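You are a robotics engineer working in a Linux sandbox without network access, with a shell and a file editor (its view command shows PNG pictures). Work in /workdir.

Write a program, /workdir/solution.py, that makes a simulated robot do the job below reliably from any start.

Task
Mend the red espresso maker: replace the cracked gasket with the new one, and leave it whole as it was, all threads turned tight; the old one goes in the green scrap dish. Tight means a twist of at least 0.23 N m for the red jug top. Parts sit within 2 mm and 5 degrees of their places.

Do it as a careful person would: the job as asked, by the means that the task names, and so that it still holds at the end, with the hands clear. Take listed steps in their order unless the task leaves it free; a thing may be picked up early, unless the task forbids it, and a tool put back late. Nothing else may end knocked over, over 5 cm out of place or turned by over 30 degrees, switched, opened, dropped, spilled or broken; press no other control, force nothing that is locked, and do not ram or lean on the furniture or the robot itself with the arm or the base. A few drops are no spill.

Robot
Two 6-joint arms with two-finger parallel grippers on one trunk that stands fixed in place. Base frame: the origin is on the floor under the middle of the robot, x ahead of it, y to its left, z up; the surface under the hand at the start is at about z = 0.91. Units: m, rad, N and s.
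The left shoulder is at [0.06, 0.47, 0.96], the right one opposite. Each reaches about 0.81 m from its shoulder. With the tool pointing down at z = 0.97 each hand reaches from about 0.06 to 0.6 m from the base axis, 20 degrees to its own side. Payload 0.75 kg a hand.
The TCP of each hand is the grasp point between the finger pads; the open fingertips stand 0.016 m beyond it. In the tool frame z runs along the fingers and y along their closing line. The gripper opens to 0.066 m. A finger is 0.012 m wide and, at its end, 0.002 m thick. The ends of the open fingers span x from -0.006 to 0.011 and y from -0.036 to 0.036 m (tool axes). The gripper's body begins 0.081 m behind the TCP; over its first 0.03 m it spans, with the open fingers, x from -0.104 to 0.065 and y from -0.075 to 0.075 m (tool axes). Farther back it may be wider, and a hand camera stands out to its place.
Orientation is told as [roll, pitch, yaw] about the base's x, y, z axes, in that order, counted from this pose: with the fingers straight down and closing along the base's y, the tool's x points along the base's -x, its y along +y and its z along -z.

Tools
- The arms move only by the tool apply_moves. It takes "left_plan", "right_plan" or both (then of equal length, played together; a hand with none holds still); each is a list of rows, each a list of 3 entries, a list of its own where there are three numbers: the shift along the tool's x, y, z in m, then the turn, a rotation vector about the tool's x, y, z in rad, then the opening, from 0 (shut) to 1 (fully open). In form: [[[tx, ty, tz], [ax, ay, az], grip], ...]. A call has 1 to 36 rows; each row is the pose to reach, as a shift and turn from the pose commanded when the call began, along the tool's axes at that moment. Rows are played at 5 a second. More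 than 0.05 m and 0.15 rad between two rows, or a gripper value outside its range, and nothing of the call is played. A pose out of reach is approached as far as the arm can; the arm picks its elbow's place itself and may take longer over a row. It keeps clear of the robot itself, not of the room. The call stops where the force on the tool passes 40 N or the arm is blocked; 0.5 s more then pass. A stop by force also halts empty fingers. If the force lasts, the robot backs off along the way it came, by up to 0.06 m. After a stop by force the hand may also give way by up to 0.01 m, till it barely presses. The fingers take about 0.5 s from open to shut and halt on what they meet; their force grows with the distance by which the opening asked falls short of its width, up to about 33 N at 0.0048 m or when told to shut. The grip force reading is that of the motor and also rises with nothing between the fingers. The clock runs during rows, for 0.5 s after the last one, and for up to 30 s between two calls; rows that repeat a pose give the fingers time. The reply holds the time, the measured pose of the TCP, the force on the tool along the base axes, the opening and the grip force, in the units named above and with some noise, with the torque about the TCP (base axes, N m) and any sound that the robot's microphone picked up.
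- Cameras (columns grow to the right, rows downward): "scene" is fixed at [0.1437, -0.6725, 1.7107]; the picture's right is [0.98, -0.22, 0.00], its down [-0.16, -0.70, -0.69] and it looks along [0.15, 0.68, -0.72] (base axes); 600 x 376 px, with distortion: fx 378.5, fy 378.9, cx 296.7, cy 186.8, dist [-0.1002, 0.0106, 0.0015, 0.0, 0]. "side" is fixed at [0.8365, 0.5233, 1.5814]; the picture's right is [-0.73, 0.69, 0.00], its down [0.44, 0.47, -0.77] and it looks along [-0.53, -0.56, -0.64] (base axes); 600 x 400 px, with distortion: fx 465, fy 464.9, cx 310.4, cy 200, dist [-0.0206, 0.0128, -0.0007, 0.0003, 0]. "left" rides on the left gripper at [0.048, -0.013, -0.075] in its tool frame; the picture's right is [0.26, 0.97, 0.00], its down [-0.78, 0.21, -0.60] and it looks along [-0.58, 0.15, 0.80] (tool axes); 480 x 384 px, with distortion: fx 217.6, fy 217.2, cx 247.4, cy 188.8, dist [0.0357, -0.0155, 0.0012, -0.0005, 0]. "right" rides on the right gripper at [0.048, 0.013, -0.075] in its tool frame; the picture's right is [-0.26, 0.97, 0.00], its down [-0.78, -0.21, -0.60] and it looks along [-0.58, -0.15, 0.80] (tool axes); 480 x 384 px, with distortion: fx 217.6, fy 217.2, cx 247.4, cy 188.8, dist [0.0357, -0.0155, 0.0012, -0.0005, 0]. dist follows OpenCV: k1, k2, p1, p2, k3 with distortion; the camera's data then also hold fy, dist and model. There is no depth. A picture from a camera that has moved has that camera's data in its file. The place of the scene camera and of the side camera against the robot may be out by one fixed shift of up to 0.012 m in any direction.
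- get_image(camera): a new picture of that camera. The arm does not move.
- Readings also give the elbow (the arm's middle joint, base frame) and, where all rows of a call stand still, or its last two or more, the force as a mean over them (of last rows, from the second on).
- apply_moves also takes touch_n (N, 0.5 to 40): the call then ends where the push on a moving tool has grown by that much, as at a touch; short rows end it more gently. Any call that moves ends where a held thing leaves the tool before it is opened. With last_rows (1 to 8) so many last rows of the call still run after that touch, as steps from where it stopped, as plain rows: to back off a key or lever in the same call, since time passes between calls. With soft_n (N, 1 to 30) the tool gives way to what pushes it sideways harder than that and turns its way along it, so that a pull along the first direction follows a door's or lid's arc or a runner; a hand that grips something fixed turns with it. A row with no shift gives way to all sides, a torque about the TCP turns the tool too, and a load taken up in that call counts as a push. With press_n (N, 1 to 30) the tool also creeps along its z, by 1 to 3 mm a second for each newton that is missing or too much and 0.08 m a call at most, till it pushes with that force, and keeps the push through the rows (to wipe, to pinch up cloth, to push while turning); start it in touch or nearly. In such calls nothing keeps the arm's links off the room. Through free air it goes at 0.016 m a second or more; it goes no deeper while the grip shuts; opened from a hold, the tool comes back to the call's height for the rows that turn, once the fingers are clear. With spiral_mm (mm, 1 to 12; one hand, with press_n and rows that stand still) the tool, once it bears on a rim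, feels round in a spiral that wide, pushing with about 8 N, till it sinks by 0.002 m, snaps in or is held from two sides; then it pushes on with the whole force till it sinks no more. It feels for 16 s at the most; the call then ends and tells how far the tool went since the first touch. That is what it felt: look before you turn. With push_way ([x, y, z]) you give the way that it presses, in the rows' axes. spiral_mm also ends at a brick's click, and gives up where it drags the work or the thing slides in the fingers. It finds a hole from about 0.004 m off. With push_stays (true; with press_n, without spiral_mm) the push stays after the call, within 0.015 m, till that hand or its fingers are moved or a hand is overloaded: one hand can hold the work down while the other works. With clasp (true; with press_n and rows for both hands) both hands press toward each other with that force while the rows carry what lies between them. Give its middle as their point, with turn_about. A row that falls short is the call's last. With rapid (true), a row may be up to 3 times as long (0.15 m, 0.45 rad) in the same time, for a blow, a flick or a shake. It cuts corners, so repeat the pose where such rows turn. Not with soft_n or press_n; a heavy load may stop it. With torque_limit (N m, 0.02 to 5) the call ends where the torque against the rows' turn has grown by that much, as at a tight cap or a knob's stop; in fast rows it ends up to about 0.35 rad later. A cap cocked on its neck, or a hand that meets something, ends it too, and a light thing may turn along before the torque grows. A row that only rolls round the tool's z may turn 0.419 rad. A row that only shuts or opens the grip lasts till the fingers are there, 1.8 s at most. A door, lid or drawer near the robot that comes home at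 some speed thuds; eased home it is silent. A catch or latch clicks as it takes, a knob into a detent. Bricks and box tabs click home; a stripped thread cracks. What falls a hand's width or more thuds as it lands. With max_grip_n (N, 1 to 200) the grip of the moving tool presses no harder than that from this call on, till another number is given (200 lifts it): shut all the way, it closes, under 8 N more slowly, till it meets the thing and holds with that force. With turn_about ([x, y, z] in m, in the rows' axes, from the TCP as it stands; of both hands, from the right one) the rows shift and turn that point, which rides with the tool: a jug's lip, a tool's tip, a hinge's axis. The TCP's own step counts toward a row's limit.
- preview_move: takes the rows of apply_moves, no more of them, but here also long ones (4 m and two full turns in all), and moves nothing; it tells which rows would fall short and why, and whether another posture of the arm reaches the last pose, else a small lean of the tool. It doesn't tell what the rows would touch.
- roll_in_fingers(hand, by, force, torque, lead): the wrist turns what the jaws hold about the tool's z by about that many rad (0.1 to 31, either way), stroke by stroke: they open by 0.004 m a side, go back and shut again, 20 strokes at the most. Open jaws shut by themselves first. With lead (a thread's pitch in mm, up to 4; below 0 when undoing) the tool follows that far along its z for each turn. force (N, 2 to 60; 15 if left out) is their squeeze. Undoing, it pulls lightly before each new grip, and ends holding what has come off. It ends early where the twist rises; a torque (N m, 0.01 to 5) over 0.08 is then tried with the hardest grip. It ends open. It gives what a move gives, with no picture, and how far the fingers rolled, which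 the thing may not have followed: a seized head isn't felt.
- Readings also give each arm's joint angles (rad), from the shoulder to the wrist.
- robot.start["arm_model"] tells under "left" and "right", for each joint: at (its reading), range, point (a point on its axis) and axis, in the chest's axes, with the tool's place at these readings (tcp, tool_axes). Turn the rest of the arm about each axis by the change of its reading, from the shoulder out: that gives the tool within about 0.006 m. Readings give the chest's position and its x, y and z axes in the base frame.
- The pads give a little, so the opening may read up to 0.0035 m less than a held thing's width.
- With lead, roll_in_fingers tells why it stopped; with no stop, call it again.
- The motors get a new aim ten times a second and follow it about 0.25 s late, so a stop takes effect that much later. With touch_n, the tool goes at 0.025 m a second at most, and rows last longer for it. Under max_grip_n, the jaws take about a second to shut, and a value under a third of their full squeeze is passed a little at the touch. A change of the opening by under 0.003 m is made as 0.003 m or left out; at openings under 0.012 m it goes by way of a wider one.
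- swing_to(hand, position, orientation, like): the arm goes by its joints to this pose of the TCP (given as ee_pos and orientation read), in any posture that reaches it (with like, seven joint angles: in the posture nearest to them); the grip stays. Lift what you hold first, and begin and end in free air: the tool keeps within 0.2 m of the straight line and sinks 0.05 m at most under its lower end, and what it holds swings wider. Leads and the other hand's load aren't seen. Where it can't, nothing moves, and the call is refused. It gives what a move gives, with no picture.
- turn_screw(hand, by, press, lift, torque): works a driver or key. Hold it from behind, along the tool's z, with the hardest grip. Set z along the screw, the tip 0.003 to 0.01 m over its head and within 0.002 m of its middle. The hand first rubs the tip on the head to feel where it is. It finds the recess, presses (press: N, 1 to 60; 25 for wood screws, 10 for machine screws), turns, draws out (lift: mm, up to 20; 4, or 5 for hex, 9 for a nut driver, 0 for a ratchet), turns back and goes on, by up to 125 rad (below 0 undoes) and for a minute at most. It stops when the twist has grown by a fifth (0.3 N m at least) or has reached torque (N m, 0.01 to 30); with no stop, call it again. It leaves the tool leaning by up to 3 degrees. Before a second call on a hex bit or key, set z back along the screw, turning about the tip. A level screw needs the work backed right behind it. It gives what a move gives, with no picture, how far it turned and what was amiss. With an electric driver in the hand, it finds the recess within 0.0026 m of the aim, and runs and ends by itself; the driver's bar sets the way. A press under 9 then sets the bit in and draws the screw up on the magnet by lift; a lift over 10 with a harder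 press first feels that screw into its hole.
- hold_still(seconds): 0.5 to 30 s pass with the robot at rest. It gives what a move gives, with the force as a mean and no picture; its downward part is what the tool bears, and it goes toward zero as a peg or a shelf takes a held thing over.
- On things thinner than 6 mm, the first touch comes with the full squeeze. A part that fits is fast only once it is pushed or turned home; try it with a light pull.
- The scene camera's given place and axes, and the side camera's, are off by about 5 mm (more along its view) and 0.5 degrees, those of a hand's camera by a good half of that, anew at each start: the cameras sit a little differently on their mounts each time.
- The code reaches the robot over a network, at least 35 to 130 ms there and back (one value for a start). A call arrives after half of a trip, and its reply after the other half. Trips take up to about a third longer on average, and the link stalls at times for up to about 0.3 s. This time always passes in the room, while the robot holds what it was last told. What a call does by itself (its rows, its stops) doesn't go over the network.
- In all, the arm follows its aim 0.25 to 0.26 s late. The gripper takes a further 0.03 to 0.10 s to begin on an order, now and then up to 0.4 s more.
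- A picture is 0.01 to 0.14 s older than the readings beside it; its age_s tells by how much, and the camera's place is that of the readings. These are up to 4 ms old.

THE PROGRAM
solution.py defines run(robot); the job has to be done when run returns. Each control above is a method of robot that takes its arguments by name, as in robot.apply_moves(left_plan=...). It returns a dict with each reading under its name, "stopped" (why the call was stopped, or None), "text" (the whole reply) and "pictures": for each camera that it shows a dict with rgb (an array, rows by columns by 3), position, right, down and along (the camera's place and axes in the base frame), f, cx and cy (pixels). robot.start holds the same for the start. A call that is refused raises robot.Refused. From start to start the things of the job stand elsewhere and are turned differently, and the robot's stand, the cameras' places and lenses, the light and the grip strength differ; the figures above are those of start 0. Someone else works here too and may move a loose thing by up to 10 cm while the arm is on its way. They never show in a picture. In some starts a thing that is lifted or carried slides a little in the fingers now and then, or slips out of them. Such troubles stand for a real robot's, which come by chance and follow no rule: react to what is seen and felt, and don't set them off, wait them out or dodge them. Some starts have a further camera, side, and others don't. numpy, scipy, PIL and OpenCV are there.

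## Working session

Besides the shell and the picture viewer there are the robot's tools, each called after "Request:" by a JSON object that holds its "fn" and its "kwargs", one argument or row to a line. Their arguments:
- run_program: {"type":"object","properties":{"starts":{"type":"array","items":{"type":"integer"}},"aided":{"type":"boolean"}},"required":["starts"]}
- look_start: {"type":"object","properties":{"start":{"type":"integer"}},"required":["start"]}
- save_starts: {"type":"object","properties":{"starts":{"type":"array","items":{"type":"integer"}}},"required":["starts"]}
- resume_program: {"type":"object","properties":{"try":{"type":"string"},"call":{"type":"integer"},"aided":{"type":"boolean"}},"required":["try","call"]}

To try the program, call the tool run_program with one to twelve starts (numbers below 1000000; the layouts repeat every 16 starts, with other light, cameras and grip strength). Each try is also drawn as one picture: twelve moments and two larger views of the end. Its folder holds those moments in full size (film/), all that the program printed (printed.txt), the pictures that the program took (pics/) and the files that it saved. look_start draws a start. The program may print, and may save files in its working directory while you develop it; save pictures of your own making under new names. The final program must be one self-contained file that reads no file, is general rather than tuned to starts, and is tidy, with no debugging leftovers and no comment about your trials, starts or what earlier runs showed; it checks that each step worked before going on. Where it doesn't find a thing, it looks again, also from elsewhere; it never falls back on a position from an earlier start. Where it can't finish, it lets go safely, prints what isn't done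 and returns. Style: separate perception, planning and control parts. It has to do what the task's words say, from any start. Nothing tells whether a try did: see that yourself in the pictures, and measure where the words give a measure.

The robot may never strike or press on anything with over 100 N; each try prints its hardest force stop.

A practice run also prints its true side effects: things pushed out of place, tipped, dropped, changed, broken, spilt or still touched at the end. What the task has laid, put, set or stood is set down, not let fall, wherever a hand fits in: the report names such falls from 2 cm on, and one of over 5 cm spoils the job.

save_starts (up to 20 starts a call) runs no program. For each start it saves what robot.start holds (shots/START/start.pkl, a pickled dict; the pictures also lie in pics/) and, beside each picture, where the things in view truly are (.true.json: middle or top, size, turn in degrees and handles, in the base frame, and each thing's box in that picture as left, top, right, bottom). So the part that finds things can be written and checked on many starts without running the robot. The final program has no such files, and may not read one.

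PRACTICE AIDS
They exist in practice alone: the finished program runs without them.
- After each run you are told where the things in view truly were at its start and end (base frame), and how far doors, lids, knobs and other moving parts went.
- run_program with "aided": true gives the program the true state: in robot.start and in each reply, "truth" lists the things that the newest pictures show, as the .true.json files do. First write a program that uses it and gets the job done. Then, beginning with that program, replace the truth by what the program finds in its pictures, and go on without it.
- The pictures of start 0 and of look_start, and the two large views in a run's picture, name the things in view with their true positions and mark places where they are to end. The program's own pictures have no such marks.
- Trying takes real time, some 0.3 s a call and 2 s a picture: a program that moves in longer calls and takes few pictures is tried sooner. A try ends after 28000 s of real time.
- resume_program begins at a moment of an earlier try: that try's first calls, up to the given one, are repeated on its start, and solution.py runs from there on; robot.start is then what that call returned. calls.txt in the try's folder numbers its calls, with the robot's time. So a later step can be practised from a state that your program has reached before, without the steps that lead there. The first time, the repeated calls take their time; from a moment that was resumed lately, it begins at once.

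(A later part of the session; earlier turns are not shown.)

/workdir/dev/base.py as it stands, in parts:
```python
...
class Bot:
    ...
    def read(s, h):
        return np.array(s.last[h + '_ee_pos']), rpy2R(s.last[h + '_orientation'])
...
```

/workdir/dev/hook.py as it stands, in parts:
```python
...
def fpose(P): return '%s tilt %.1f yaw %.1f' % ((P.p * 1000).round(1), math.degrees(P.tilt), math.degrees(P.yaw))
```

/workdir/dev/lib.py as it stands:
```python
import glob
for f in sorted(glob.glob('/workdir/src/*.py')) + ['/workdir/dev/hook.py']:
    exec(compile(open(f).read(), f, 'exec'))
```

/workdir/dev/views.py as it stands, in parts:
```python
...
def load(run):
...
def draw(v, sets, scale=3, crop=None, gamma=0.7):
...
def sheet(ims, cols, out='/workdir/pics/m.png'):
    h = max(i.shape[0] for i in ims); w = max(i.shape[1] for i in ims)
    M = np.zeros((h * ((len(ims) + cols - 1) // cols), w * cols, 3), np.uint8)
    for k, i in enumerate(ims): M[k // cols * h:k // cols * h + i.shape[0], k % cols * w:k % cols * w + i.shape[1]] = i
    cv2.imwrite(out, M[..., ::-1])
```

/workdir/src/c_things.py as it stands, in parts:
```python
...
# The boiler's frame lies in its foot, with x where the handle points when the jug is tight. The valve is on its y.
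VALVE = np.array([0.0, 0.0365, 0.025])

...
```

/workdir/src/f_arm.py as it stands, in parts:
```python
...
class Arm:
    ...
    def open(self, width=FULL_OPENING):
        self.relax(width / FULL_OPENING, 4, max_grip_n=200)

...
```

View /workdir/pics/m.png

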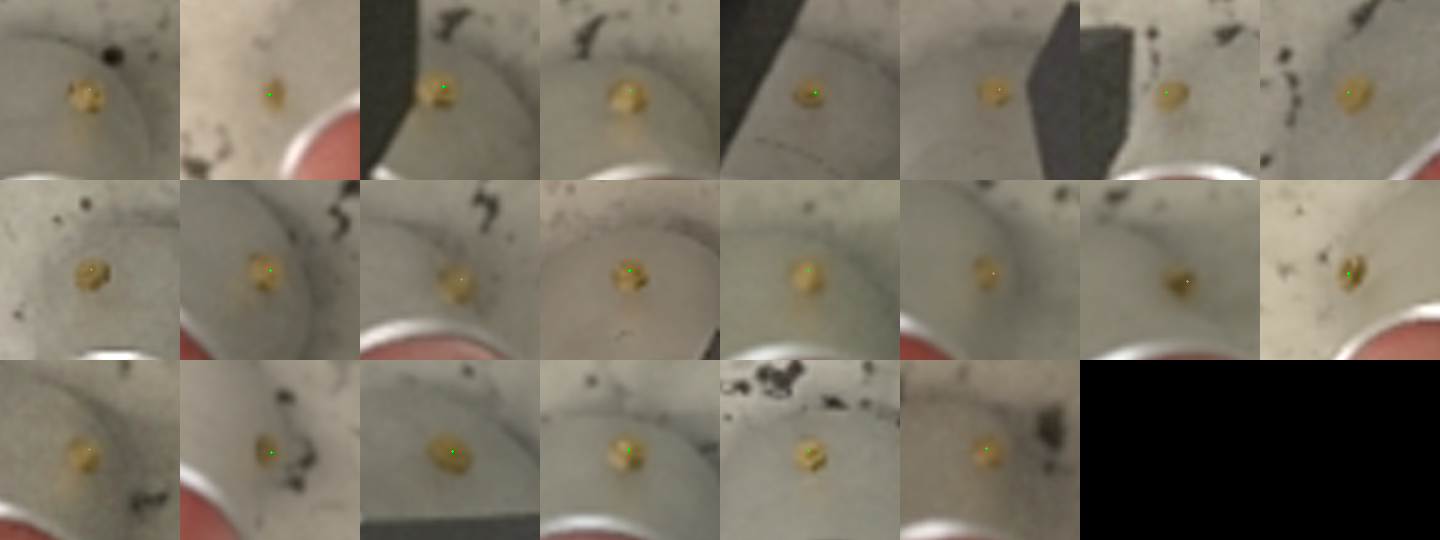

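```bash
cd /workdir; sed -i 's/VALVE = np.array(\[0.0, 0.0365, 0.025\])/VALVE = np.array([0.0, 0.035, 0.025])/' src/c_things.py; tail -32 dev/e10.py; cat dev/e11.py dev/e12.py dev/e13.py; grep -h -E '^(shut|lifted|over|held)' runs/02[0-3]*/printed.txt | cut -c1-250 | tail -12; grep -l 'down 0.002' runs/*/printed.txt
```

```text
        v = look(L)
    L.move(spanner(a, 0.15), twist=0.05); L.move(spanner(a, 0.15, 0.06), 0.01); look(R)
    R.relax(1.0, 3); R.move(hold_pose(jug, 0.10, 0.02), 0.015); look(R)
    az = bearing(jug.p - L.chain.shoulder)
    sgn = np.sign(L.chain.links(L.read_q())[1][5][2])
    def roll(by, step, **k):
        n = int(abs(by) / step + 0.5); c = L.command.copy()
        why = L.play([c + [0, 0, 0, 0, 0, sgn * by * (i + 1) / n] for i in range(n)], **k)
        rep(L, 'roll %s %s' % (by, k))
        return why
    L.move(Pose(jug.p + UP * 0.195, tool_axes(0, 0, az - 1)))
    for stroke in range(5):
        Rt = tool_axes(0, 0, az - 2.7)
        if stroke: roll(-5.4, 0.4)
        L.move(Pose(jug.p + UP * 0.19, Rt)); v = look(L)
        jug, size, share = fit_edges([v], jug, [.01, .01, 0.0, 0, 0, 0], jug_edges, (15, 8, 4, 3)); print('jug', fpose(jug), size, share)
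        t = {t['name']: t for t in robot.truth}; jug.p[2] = t['red jug top']['foot_top_z'][0] - 0.049
        goal = Pose(jug.p + UP * KNOB_HEIGHT - Rt @ [0.001, 0, 0.007], Rt)
        L.move(goal, 0.01, grip=0.5); print(L.settle(goal)); rep(L, 'settled', goal)
        L.relax(); L.relax(0.0, 3); rep(L, 'shut', goal)
        q = L.read_q(); base = q - L.sag_and_band(q)[0]
        L.play([base + offset(q, 12)] * 2); rep(L, 'press', goal)
        for k in range(3):
            c = L.command.copy()
            L.play([c + [0, 0, 0, 0, 0, sgn * 1.8 * (i + 1) / 10] - offset(q, 2.0) * (i + 1) / 10 for i in range(10)]); rep(L, 'roll'); v = look(L)
        p = L.pose
        L.move(p.shifted(UP * 0.012), 0.003); rep(L, 'pull', L.goal); look(L); look(R)
        t = {t['name']: t for t in robot.truth}
        if t['two-cup boiler']['foot_top_z'][0] < 0.913:
            L.move(p.shifted(UP * 0.03), 0.005); look(L); look(R); seen.append(link.view('side')); robot.tr()
            return rest(robot, seen, link, cm, L, R, jug, look, offset, hold_pose)
        L.move(p, 0.003); L.relax(0.5, 3); L.move(p.shifted(UP * 0.03))

def rest(robot, seen, link, cm, L, R, jug, look, offset, hold_pose):
    here = L.pose
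    pot = upright(0.378, 0.1175)
    R.move(R.pose.shifted([-0.02, -0.06, 0.03]))
    spot = np.array([0.33, 0.33]); turned = bearing(np.r_[spot, 0] - L.chain.shoulder) - bearing(here.p - L.chain.shoulder)
    Rt = turn(UP * turned) @ here.R
    L.move(Pose(np.r_[spot, here.p[2]], Rt)); look(L)
    z = here.p[2] - (0.994 - 0.91)
    L.move(Pose(np.r_[spot, z + 0.008], Rt), 0.015); rep(L, 'low', L.goal); look(L)
    L.move(Pose(np.r_[spot, z - 0.003], Rt), 0.003); rep(L, 'down', L.goal); look(L)
    L.relax(); L.relax(0.6, 3); L.move(Pose(np.r_[spot, z + 0.05], Rt)); look(L)
    az = bearing(pot.p - L.chain.shoulder)
    L.swing(L.q_for(Pose(pot.p + UP * 0.17, tool_axes(0, 0, az)), L.read_q() * [1, 1, 1, 1, 1, 0])[0])
    for h, yaw in ((0.13, 0), (0.10, 0), (0.088, 0), (0.088, 1.5), (0.088, -1.5)):
        L.move(Pose(pot.p + UP * h, tool_axes(0, 0, az + yaw)), grip=1.0); rep(L, 'view', L.goal); look(L)
    L.move(Pose(pot.p + UP * 0.17, tool_axes(0, 0, az))); L.move(Pose([0.33, 0.33, 1.12], tool_axes(0, 0, -0.5)))
    for back, up in ((0.06, 0.02), (0.035, 0.02), (0.03, 0.04)):
        R.move(hold_pose(pot, back, up)); look(R)
RESUME = ('012', 8)
def explore(robot, seen):
    link, cm, L, R, look = rejoin(robot, seen)
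    pot = upright(0.3806, 0.127); az = bearing(pot.p - L.chain.shoulder)
    L.move(Pose(pot.p + UP * 0.105, tool_axes(0, 0, az))); look(L)
    q = L.read_q(); sag, band = L.sag_and_band(q); print('q', q, 'sag', sag, 'band', band)
    amp = band + 0.008
    levels = list(np.linspace(0, 1, 9)) + list(np.linspace(1, -1, 21))[1:] + list(np.linspace(-1, 1, 21))[1:] + [0] * 3
    f = lambda x: ' '.join('%6.1f' % (v * 1000) for v in x)
    for i, s in enumerate(levels):
        L._swing(q - sag + amp * s)
        r = L.read_q(); print('%5.2f' % s, link.readings['clock'], f(L.command - q), '|', f(r - q), '|', f(r - L.command))
    for i in range(4):
        L.play([L.command]); r = L.read_q(); print('play ', link.readings['clock'], f(L.command - q), '|', f(r - q), '|', f(r - L.command))
    print(link.readings['text'])
RESUME = ('012', 8)
TIP = np.array([0.0045, 0, 0.0166])
def explore(robot, seen):
    link, cm, L, R, look = rejoin(robot, seen)
    pot = upright(0.3806, 0.127); az = bearing(pot.p - L.chain.shoulder)
    Rt = tool_axes(0, 0, az)
    def at(c, h): return Pose(np.r_[c[:2], COUNTER + h] - Rt @ TIP, Rt)
    def settle(goal, slack):
        n = len(robot.log); ok = L.settle(goal, slack); print('settle', ok, len(robot.log) - n, fmt(L.miss(goal)))
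    FINE = np.array([0.002, 0.0007, 0.0005, 0.007, 0.02, 0.05])
    L.move(at(pot.p, 0.085)); v = look(L); plate = find_plate(v, upright(0.3806, 0.127, 0.064), 0.02); print('plate', fpose(plate))
    for h in (0.0645, 0.0635, 0.0625, 0.0615, 0.0605):
        L.move(at(plate.p, 0.072), 0.006); v = look(L); plate = find_plate(v, upright(*plate.p[:2], 0.064), 0.02); print('plate', fpose(plate))
        settle(at(plate.p, 0.072), FINE * 2)
        goal = at(plate.p, h + plate.p[2] - 0.974)
        print('=== height', h)
        settle(goal, FINE); v = look(L); print('miss', fmt(L.miss(goal)))
        L.relax(0.0, 6, max_grip_n=10); rep(L, 'shut'); v = look(L); print('miss', fmt(L.miss(goal)))
        p = find_plate(v, upright(*plate.p[:2], 0.064), 0.02); print('plate', fpose(p), 'in hand', fpose(L.pose.inverse() @ p))
        here = L.pose
        L.move(here.shifted(UP * 0.012), 0.003); rep(L, 'lifted'); v = look(L)
        p = find_plate(v, upright(*plate.p[:2], 0.076), 0.02) or find_plate(v, upright(*plate.p[:2], 0.064), 0.02); print('plate', fpose(p), 'in hand', fpose(L.pose.inverse() @ p))
        seen.append(link.view('side')); robot.tr('boiler', 'crack', 'funnel', 'plate')
        settle(here.shifted(UP * 0.004), FINE * 2); settle(here, FINE)
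        L.relax(1.0, 4); seen.append(link.view('side')); robot.tr('boiler', 'crack', 'funnel', 'plate')
lifted None left n 52 t 332.1 q [0.84 0.54 0.99 0.12 1.74 0.04] dq [ 1.  8.  9. -1. -4.  1.]  F [-4.8, 7.0, -2.2] T [-0.09, -0.01, 0.01] o 0.0043 17.4 None
shut left n 76 t 367.2 q [0.84 0.54 1.02 0.11 1.71 0.04] dq [-0. 26.  4. -0. -0. -0.]  F [-0.8, 1.8, -0.7] T [-0.02, 0.03, 0.02] o 0.0044 10.9 None
lifted None left n 78 t 368.6 q [0.84 0.54 1.   0.11 1.72 0.04] dq [ 0. 22.  9. -1. -4.  0.]  F [-5.3, 7.0, -3.8] T [-0.09, -0.08, 0.02] o 0.0044 10.5 None
lifted None left n 80 t 370.4 q [0.84 0.54 0.99 0.11 1.73 0.04] dq [ -0.  12.  26.  -1. -17.   0.]  F [-4.8, 5.0, -2.7] T [-0.06, -0.13, 0.05] o 0.0044 10.8 None
shut left n 94 t 389.2 q [0.84 0.55 1.   0.11 1.72 0.04] dq [-0. 26.  5. -0.  1.  0.]  F [0.1, 1.9, -1.1] T [-0.1, -0.05, 0.01] o 0.0065 4.1 None
lifted None left n 96 t 391.2 q [0.84 0.55 0.99 0.11 1.73 0.04] dq [ 1. 21.  7. -0. -2.  1.]  F [-4.1, 5.0, -2.6] T [-0.09, -0.03, 0.01] o 0.0 10.5 None
lifted None left n 98 t 393.1 q [0.84 0.55 0.96 0.11 1.76 0.04] dq [ 0.  7.  8. -0. -3.  0.]  F [-6.8, 7.7, -2.9] T [-0.04, -0.13, 0.02] o 0.0 10.3 None
shut left n 20 t 247.7 q [ 0.45 -0.17  1.9   0.11  1.42  2.49] dq [-1. 14.  6.  2.  0. -2.] [-0.5 -0.3 -0.5] mm [-0.   -0.3   0.09] deg F [2.0, -0.7, 3.9] T [0.06, 0.16, 0.01] o 0.015 33.0 None
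held [  0.6   0.9 158.7] tilt 179.6 yaw -56.0
lifted left n 22 t 250.0 q [ 0.45 -0.18  1.65  0.11  1.68  2.49] dq [ 1.  3. 19. -0. -2.  3.]  F [-3.7, 2.4, -6.4] T [-0.14, -0.1, -0.02] o 0.015 33.1 None
held [  0.7   1.1 158.5] tilt 179.6 yaw -56.0 0.9206349206349206
over left n 24 t 253.2 q [0.78 0.46 0.79 0.11 1.9  2.48] dq [-8. 11.  3.  3.  5. -0.] [ 1.9  1.  -1.4] mm [ 0.27  0.41 -0.04] deg F [-7.6, 8.9, -7.4] T [-0.16, -0.04, 0.02] o 0.015 32.7 None
runs/023_start0/printed.txt
```

```bash
cd /workdir; grep -v -E 'located|truth' runs/023_start0/printed.txt | cut -c1-220 | sed -n '/RESUMED/,$p' | head -48; cat > dev/s6.py <<'E'
exec(open('/workdir/dev/views.py').read())
vs=load('023'); rv=[v for v in vs if v.camera=='right'][2:]
print(len(rv), fpose(rv[0].pose))
sheet([draw(v,[],3,(np.array([0.38,0.127,0.97]),200)) for v in rv[:8]],4)
E
python3 dev/s6.py
```

```text
=== RESUMED
mount [ 4.3  0.1 -5. ] mm [ 0.11 -0.07  0.01] deg
jug [381.2 123.9 910. ] tilt 0.0 yaw -0.0 1.006708842054045 0.6185185185185185
jug [381.2 123.9 910. ] tilt 0.0 yaw 44.0
errors [ 1.69  0.47 -0.25 -6.28 -0.87  0.37] [-3.9  1.6  1.4]
errors [-0.5  -0.43  0.77  1.53  0.58 -2.41] [8.  8.3 3. ]
plate [380.5 127.2 974.5] tilt 0.3 yaw 0.3
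jug [329.9 331.7 861. ] tilt 0.0 yaw -8.0 0.9065420560747663
jug [329.6 331.4 861. ] tilt 0.0 yaw -8.0 0.9565217391304348
settle True 1 [-0.2 -0.5 -0.4] mm [-0.38 -0.11  0.11] deg
shut left n 20 t 247.7 q [ 0.45 -0.17  1.9   0.11  1.42  2.49] dq [-1. 14.  6.  2.  0. -2.] [-0.5 -0.3 -0.5] mm [-0.   -0.3   0.09] deg F [2.0, -0.7, 3.9] T [0.06, 0.16, 0.01] o 0.015 33.0 None
jug [329.2 331.4 861. ] tilt 0.0 yaw -8.0 0.9841269841269841
held [  0.6   0.9 158.7] tilt 179.6 yaw -56.0
lifted left n 22 t 250.0 q [ 0.45 -0.18  1.65  0.11  1.68  2.49] dq [ 1.  3. 19. -0. -2.  3.]  F [-3.7, 2.4, -6.4] T [-0.14, -0.1, -0.02] o 0.015 33.1 None
held [  0.7   1.1 158.5] tilt 179.6 yaw -56.0 0.9206349206349206
over left n 24 t 253.2 q [0.78 0.46 0.79 0.11 1.9  2.48] dq [-8. 11.  3.  3.  5. -0.] [ 1.9  1.  -1.4] mm [ 0.27  0.41 -0.04] deg F [-7.6, 8.9, -7.4] T [-0.16, -0.04, 0.02] o 0.015 32.7 None
settle True 7 [ 0.1 -0.2 -0.6] mm [-0.01 -0.06  0.13] deg
expected [380.1 127.1 931.3] tilt 0.1 yaw -27.6
seen     [381.4 128.7 931. ] tilt 0.9 yaw -27.6 0.9183673469387755
down 0.018 left n 35 t 267.7 q [0.78 0.44 0.86 0.11 1.85 2.49] dq [ 1. 31. -4. -0.  5.  7.] [-0.1 -0.3 -0.2] mm [0.01 0.   0.11] deg F [5.8, -5.9, 3.0] T [0.12, 0.12, 0.0] o 0.015 33.0 None
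expected [380.2 127.1 927.8] tilt 0.1 yaw -27.6
seen     [379.4 127.8 927.3] tilt 0.6 yaw -27.6 0.8410596026490066
down 0.014 left n 38 t 270.3 q [0.78 0.44 0.88 0.11 1.83 2.49] dq [ 0. 52. -7.  1.  9.  6.] [ 0.1 -0.2 -1.1] mm [0.19 0.21 0.13] deg F [8.6, -9.3, 3.4] T [0.09, 0.16, -0.04] o 0.015 32.8 None
expected [380.2 127.3 922.7] tilt 0.3 yaw -27.6
seen     [379.3 127.7 922.3] tilt 0.8 yaw -27.6 0.8441558441558441
down 0.01 left n 41 t 272.9 q [0.78 0.43 0.91 0.11 1.81 2.49] dq [ 0. 49. -1.  1.  5.  4.] [-0.3  0.1 -1.9] mm [0.22 0.23 0.01] deg F [9.2, -8.8, 2.9] T [0.04, 0.1, 0.02] o 0.015 33.1 None
expected [379.8 127.9 918.4] tilt 0.3 yaw -27.6
seen     [379.  127.9 918. ] tilt 0.6 yaw -27.6 0.8397435897435898
down 0.006 left n 44 t 275.4 q [0.78 0.42 0.93 0.11 1.79 2.49] dq [ 1. 44. -1. -1.  4.  4.] [-0.5  0.3  0.8] mm [-0.05 -0.1   0.06] deg F [8.8, -8.2, 4.6] T [0.1, 0.28, -0.01] o 0.015 33.3 None
expected [380.3 127.4 916.7] tilt 0.2 yaw -27.7
seen     [378.7 127.8 916.3] tilt 0.5 yaw -27.7 0.8641975308641975
down 0.002 left n 47 t 278.2 q [0.78 0.4  0.95 0.11 1.77 2.49] dq [ 2.  2.  5. -4. -6.  3.] [-0.4  0.3  4.4] mm [-0.63 -0.81  0.03] deg F [5.7, -5.9, 14.1] T [0.16, 0.1, -0.03] o 0.015 33.0 None
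expected [382.3 125.7 916.5] tilt 1.0 yaw -27.7
seen     [378.6 127.9 916.2] tilt 0.7 yaw -27.7 0.8888888888888888
CALLS 49
press left n 50 t 280.6 q [0.78 0.4  0.95 0.11 1.77 2.49] dq [-0.  5. -3.  2. -3. -0.]  F [6.7, -6.9, 16.2] T [0.12, 0.09, 0.01] o 0.015 33.2 None
expected [382.3 125.7 916.5] tilt 1.1 yaw -27.7
seen     [378.6 127.8 916.2] tilt 0.7 yaw -27.7 0.8895705521472392
roll left n 53 t 283.7 q [0.79 0.4  0.96 0.11 1.77 1.65] dq [ 0.  4. -3.  3. -2. 11.]  F [0.3, -0.4, 4.2] T [-0.19, -0.11, 0.08] o 0.015 33.0 None
expected [381.9 126.9 916.1] tilt 1.1 yaw -76.0
seen     [379.2 129.6 916. ] tilt 0.6 yaw -76.0 0.7964071856287425
roll left n 56 t 286.9 q [0.79 0.4  0.96 0.11 1.77 0.8 ] dq [ 1.  3. -4.  5. -1.  9.]  F [1.5, -2.5, 7.5] T [-0.06, 0.03, 0.06] o 0.015 32.9 None
expected [382.6 127.  915.3] tilt 1.3 yaw -124.7
seen     [380.2 127.7 915.2] tilt 0.5 yaw -124.7 0.7763975155279503
roll left n 59 t 290.0 q [ 0.78  0.4   0.96  0.11  1.77 -0.06] dq [ 0.  1. -3.  5. -1.  7.]  F [-1.8, 1.0, 3.4] T [-0.22, -0.09, 0.08] o 0.015 32.8 None
expected [382.6 126.3 914.7] tilt 1.4 yaw -173.5
seen     [380.7 126.1 914.6] tilt 1.1 yaw -173.5 0.8012048192771084
roll left n 62 t 293.1 q [ 0.79  0.41  0.96  0.11  1.77 -0.9 ] dq [ 2.  1. -4.  3.  1. 16.]  F [-3.6, 2.6, 2.2] T [-0.15, -0.03, 0.07] o 0.015 33.4 None
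13 [192.8 -69.8 999.4] tilt 75.9 yaw 125.4
```

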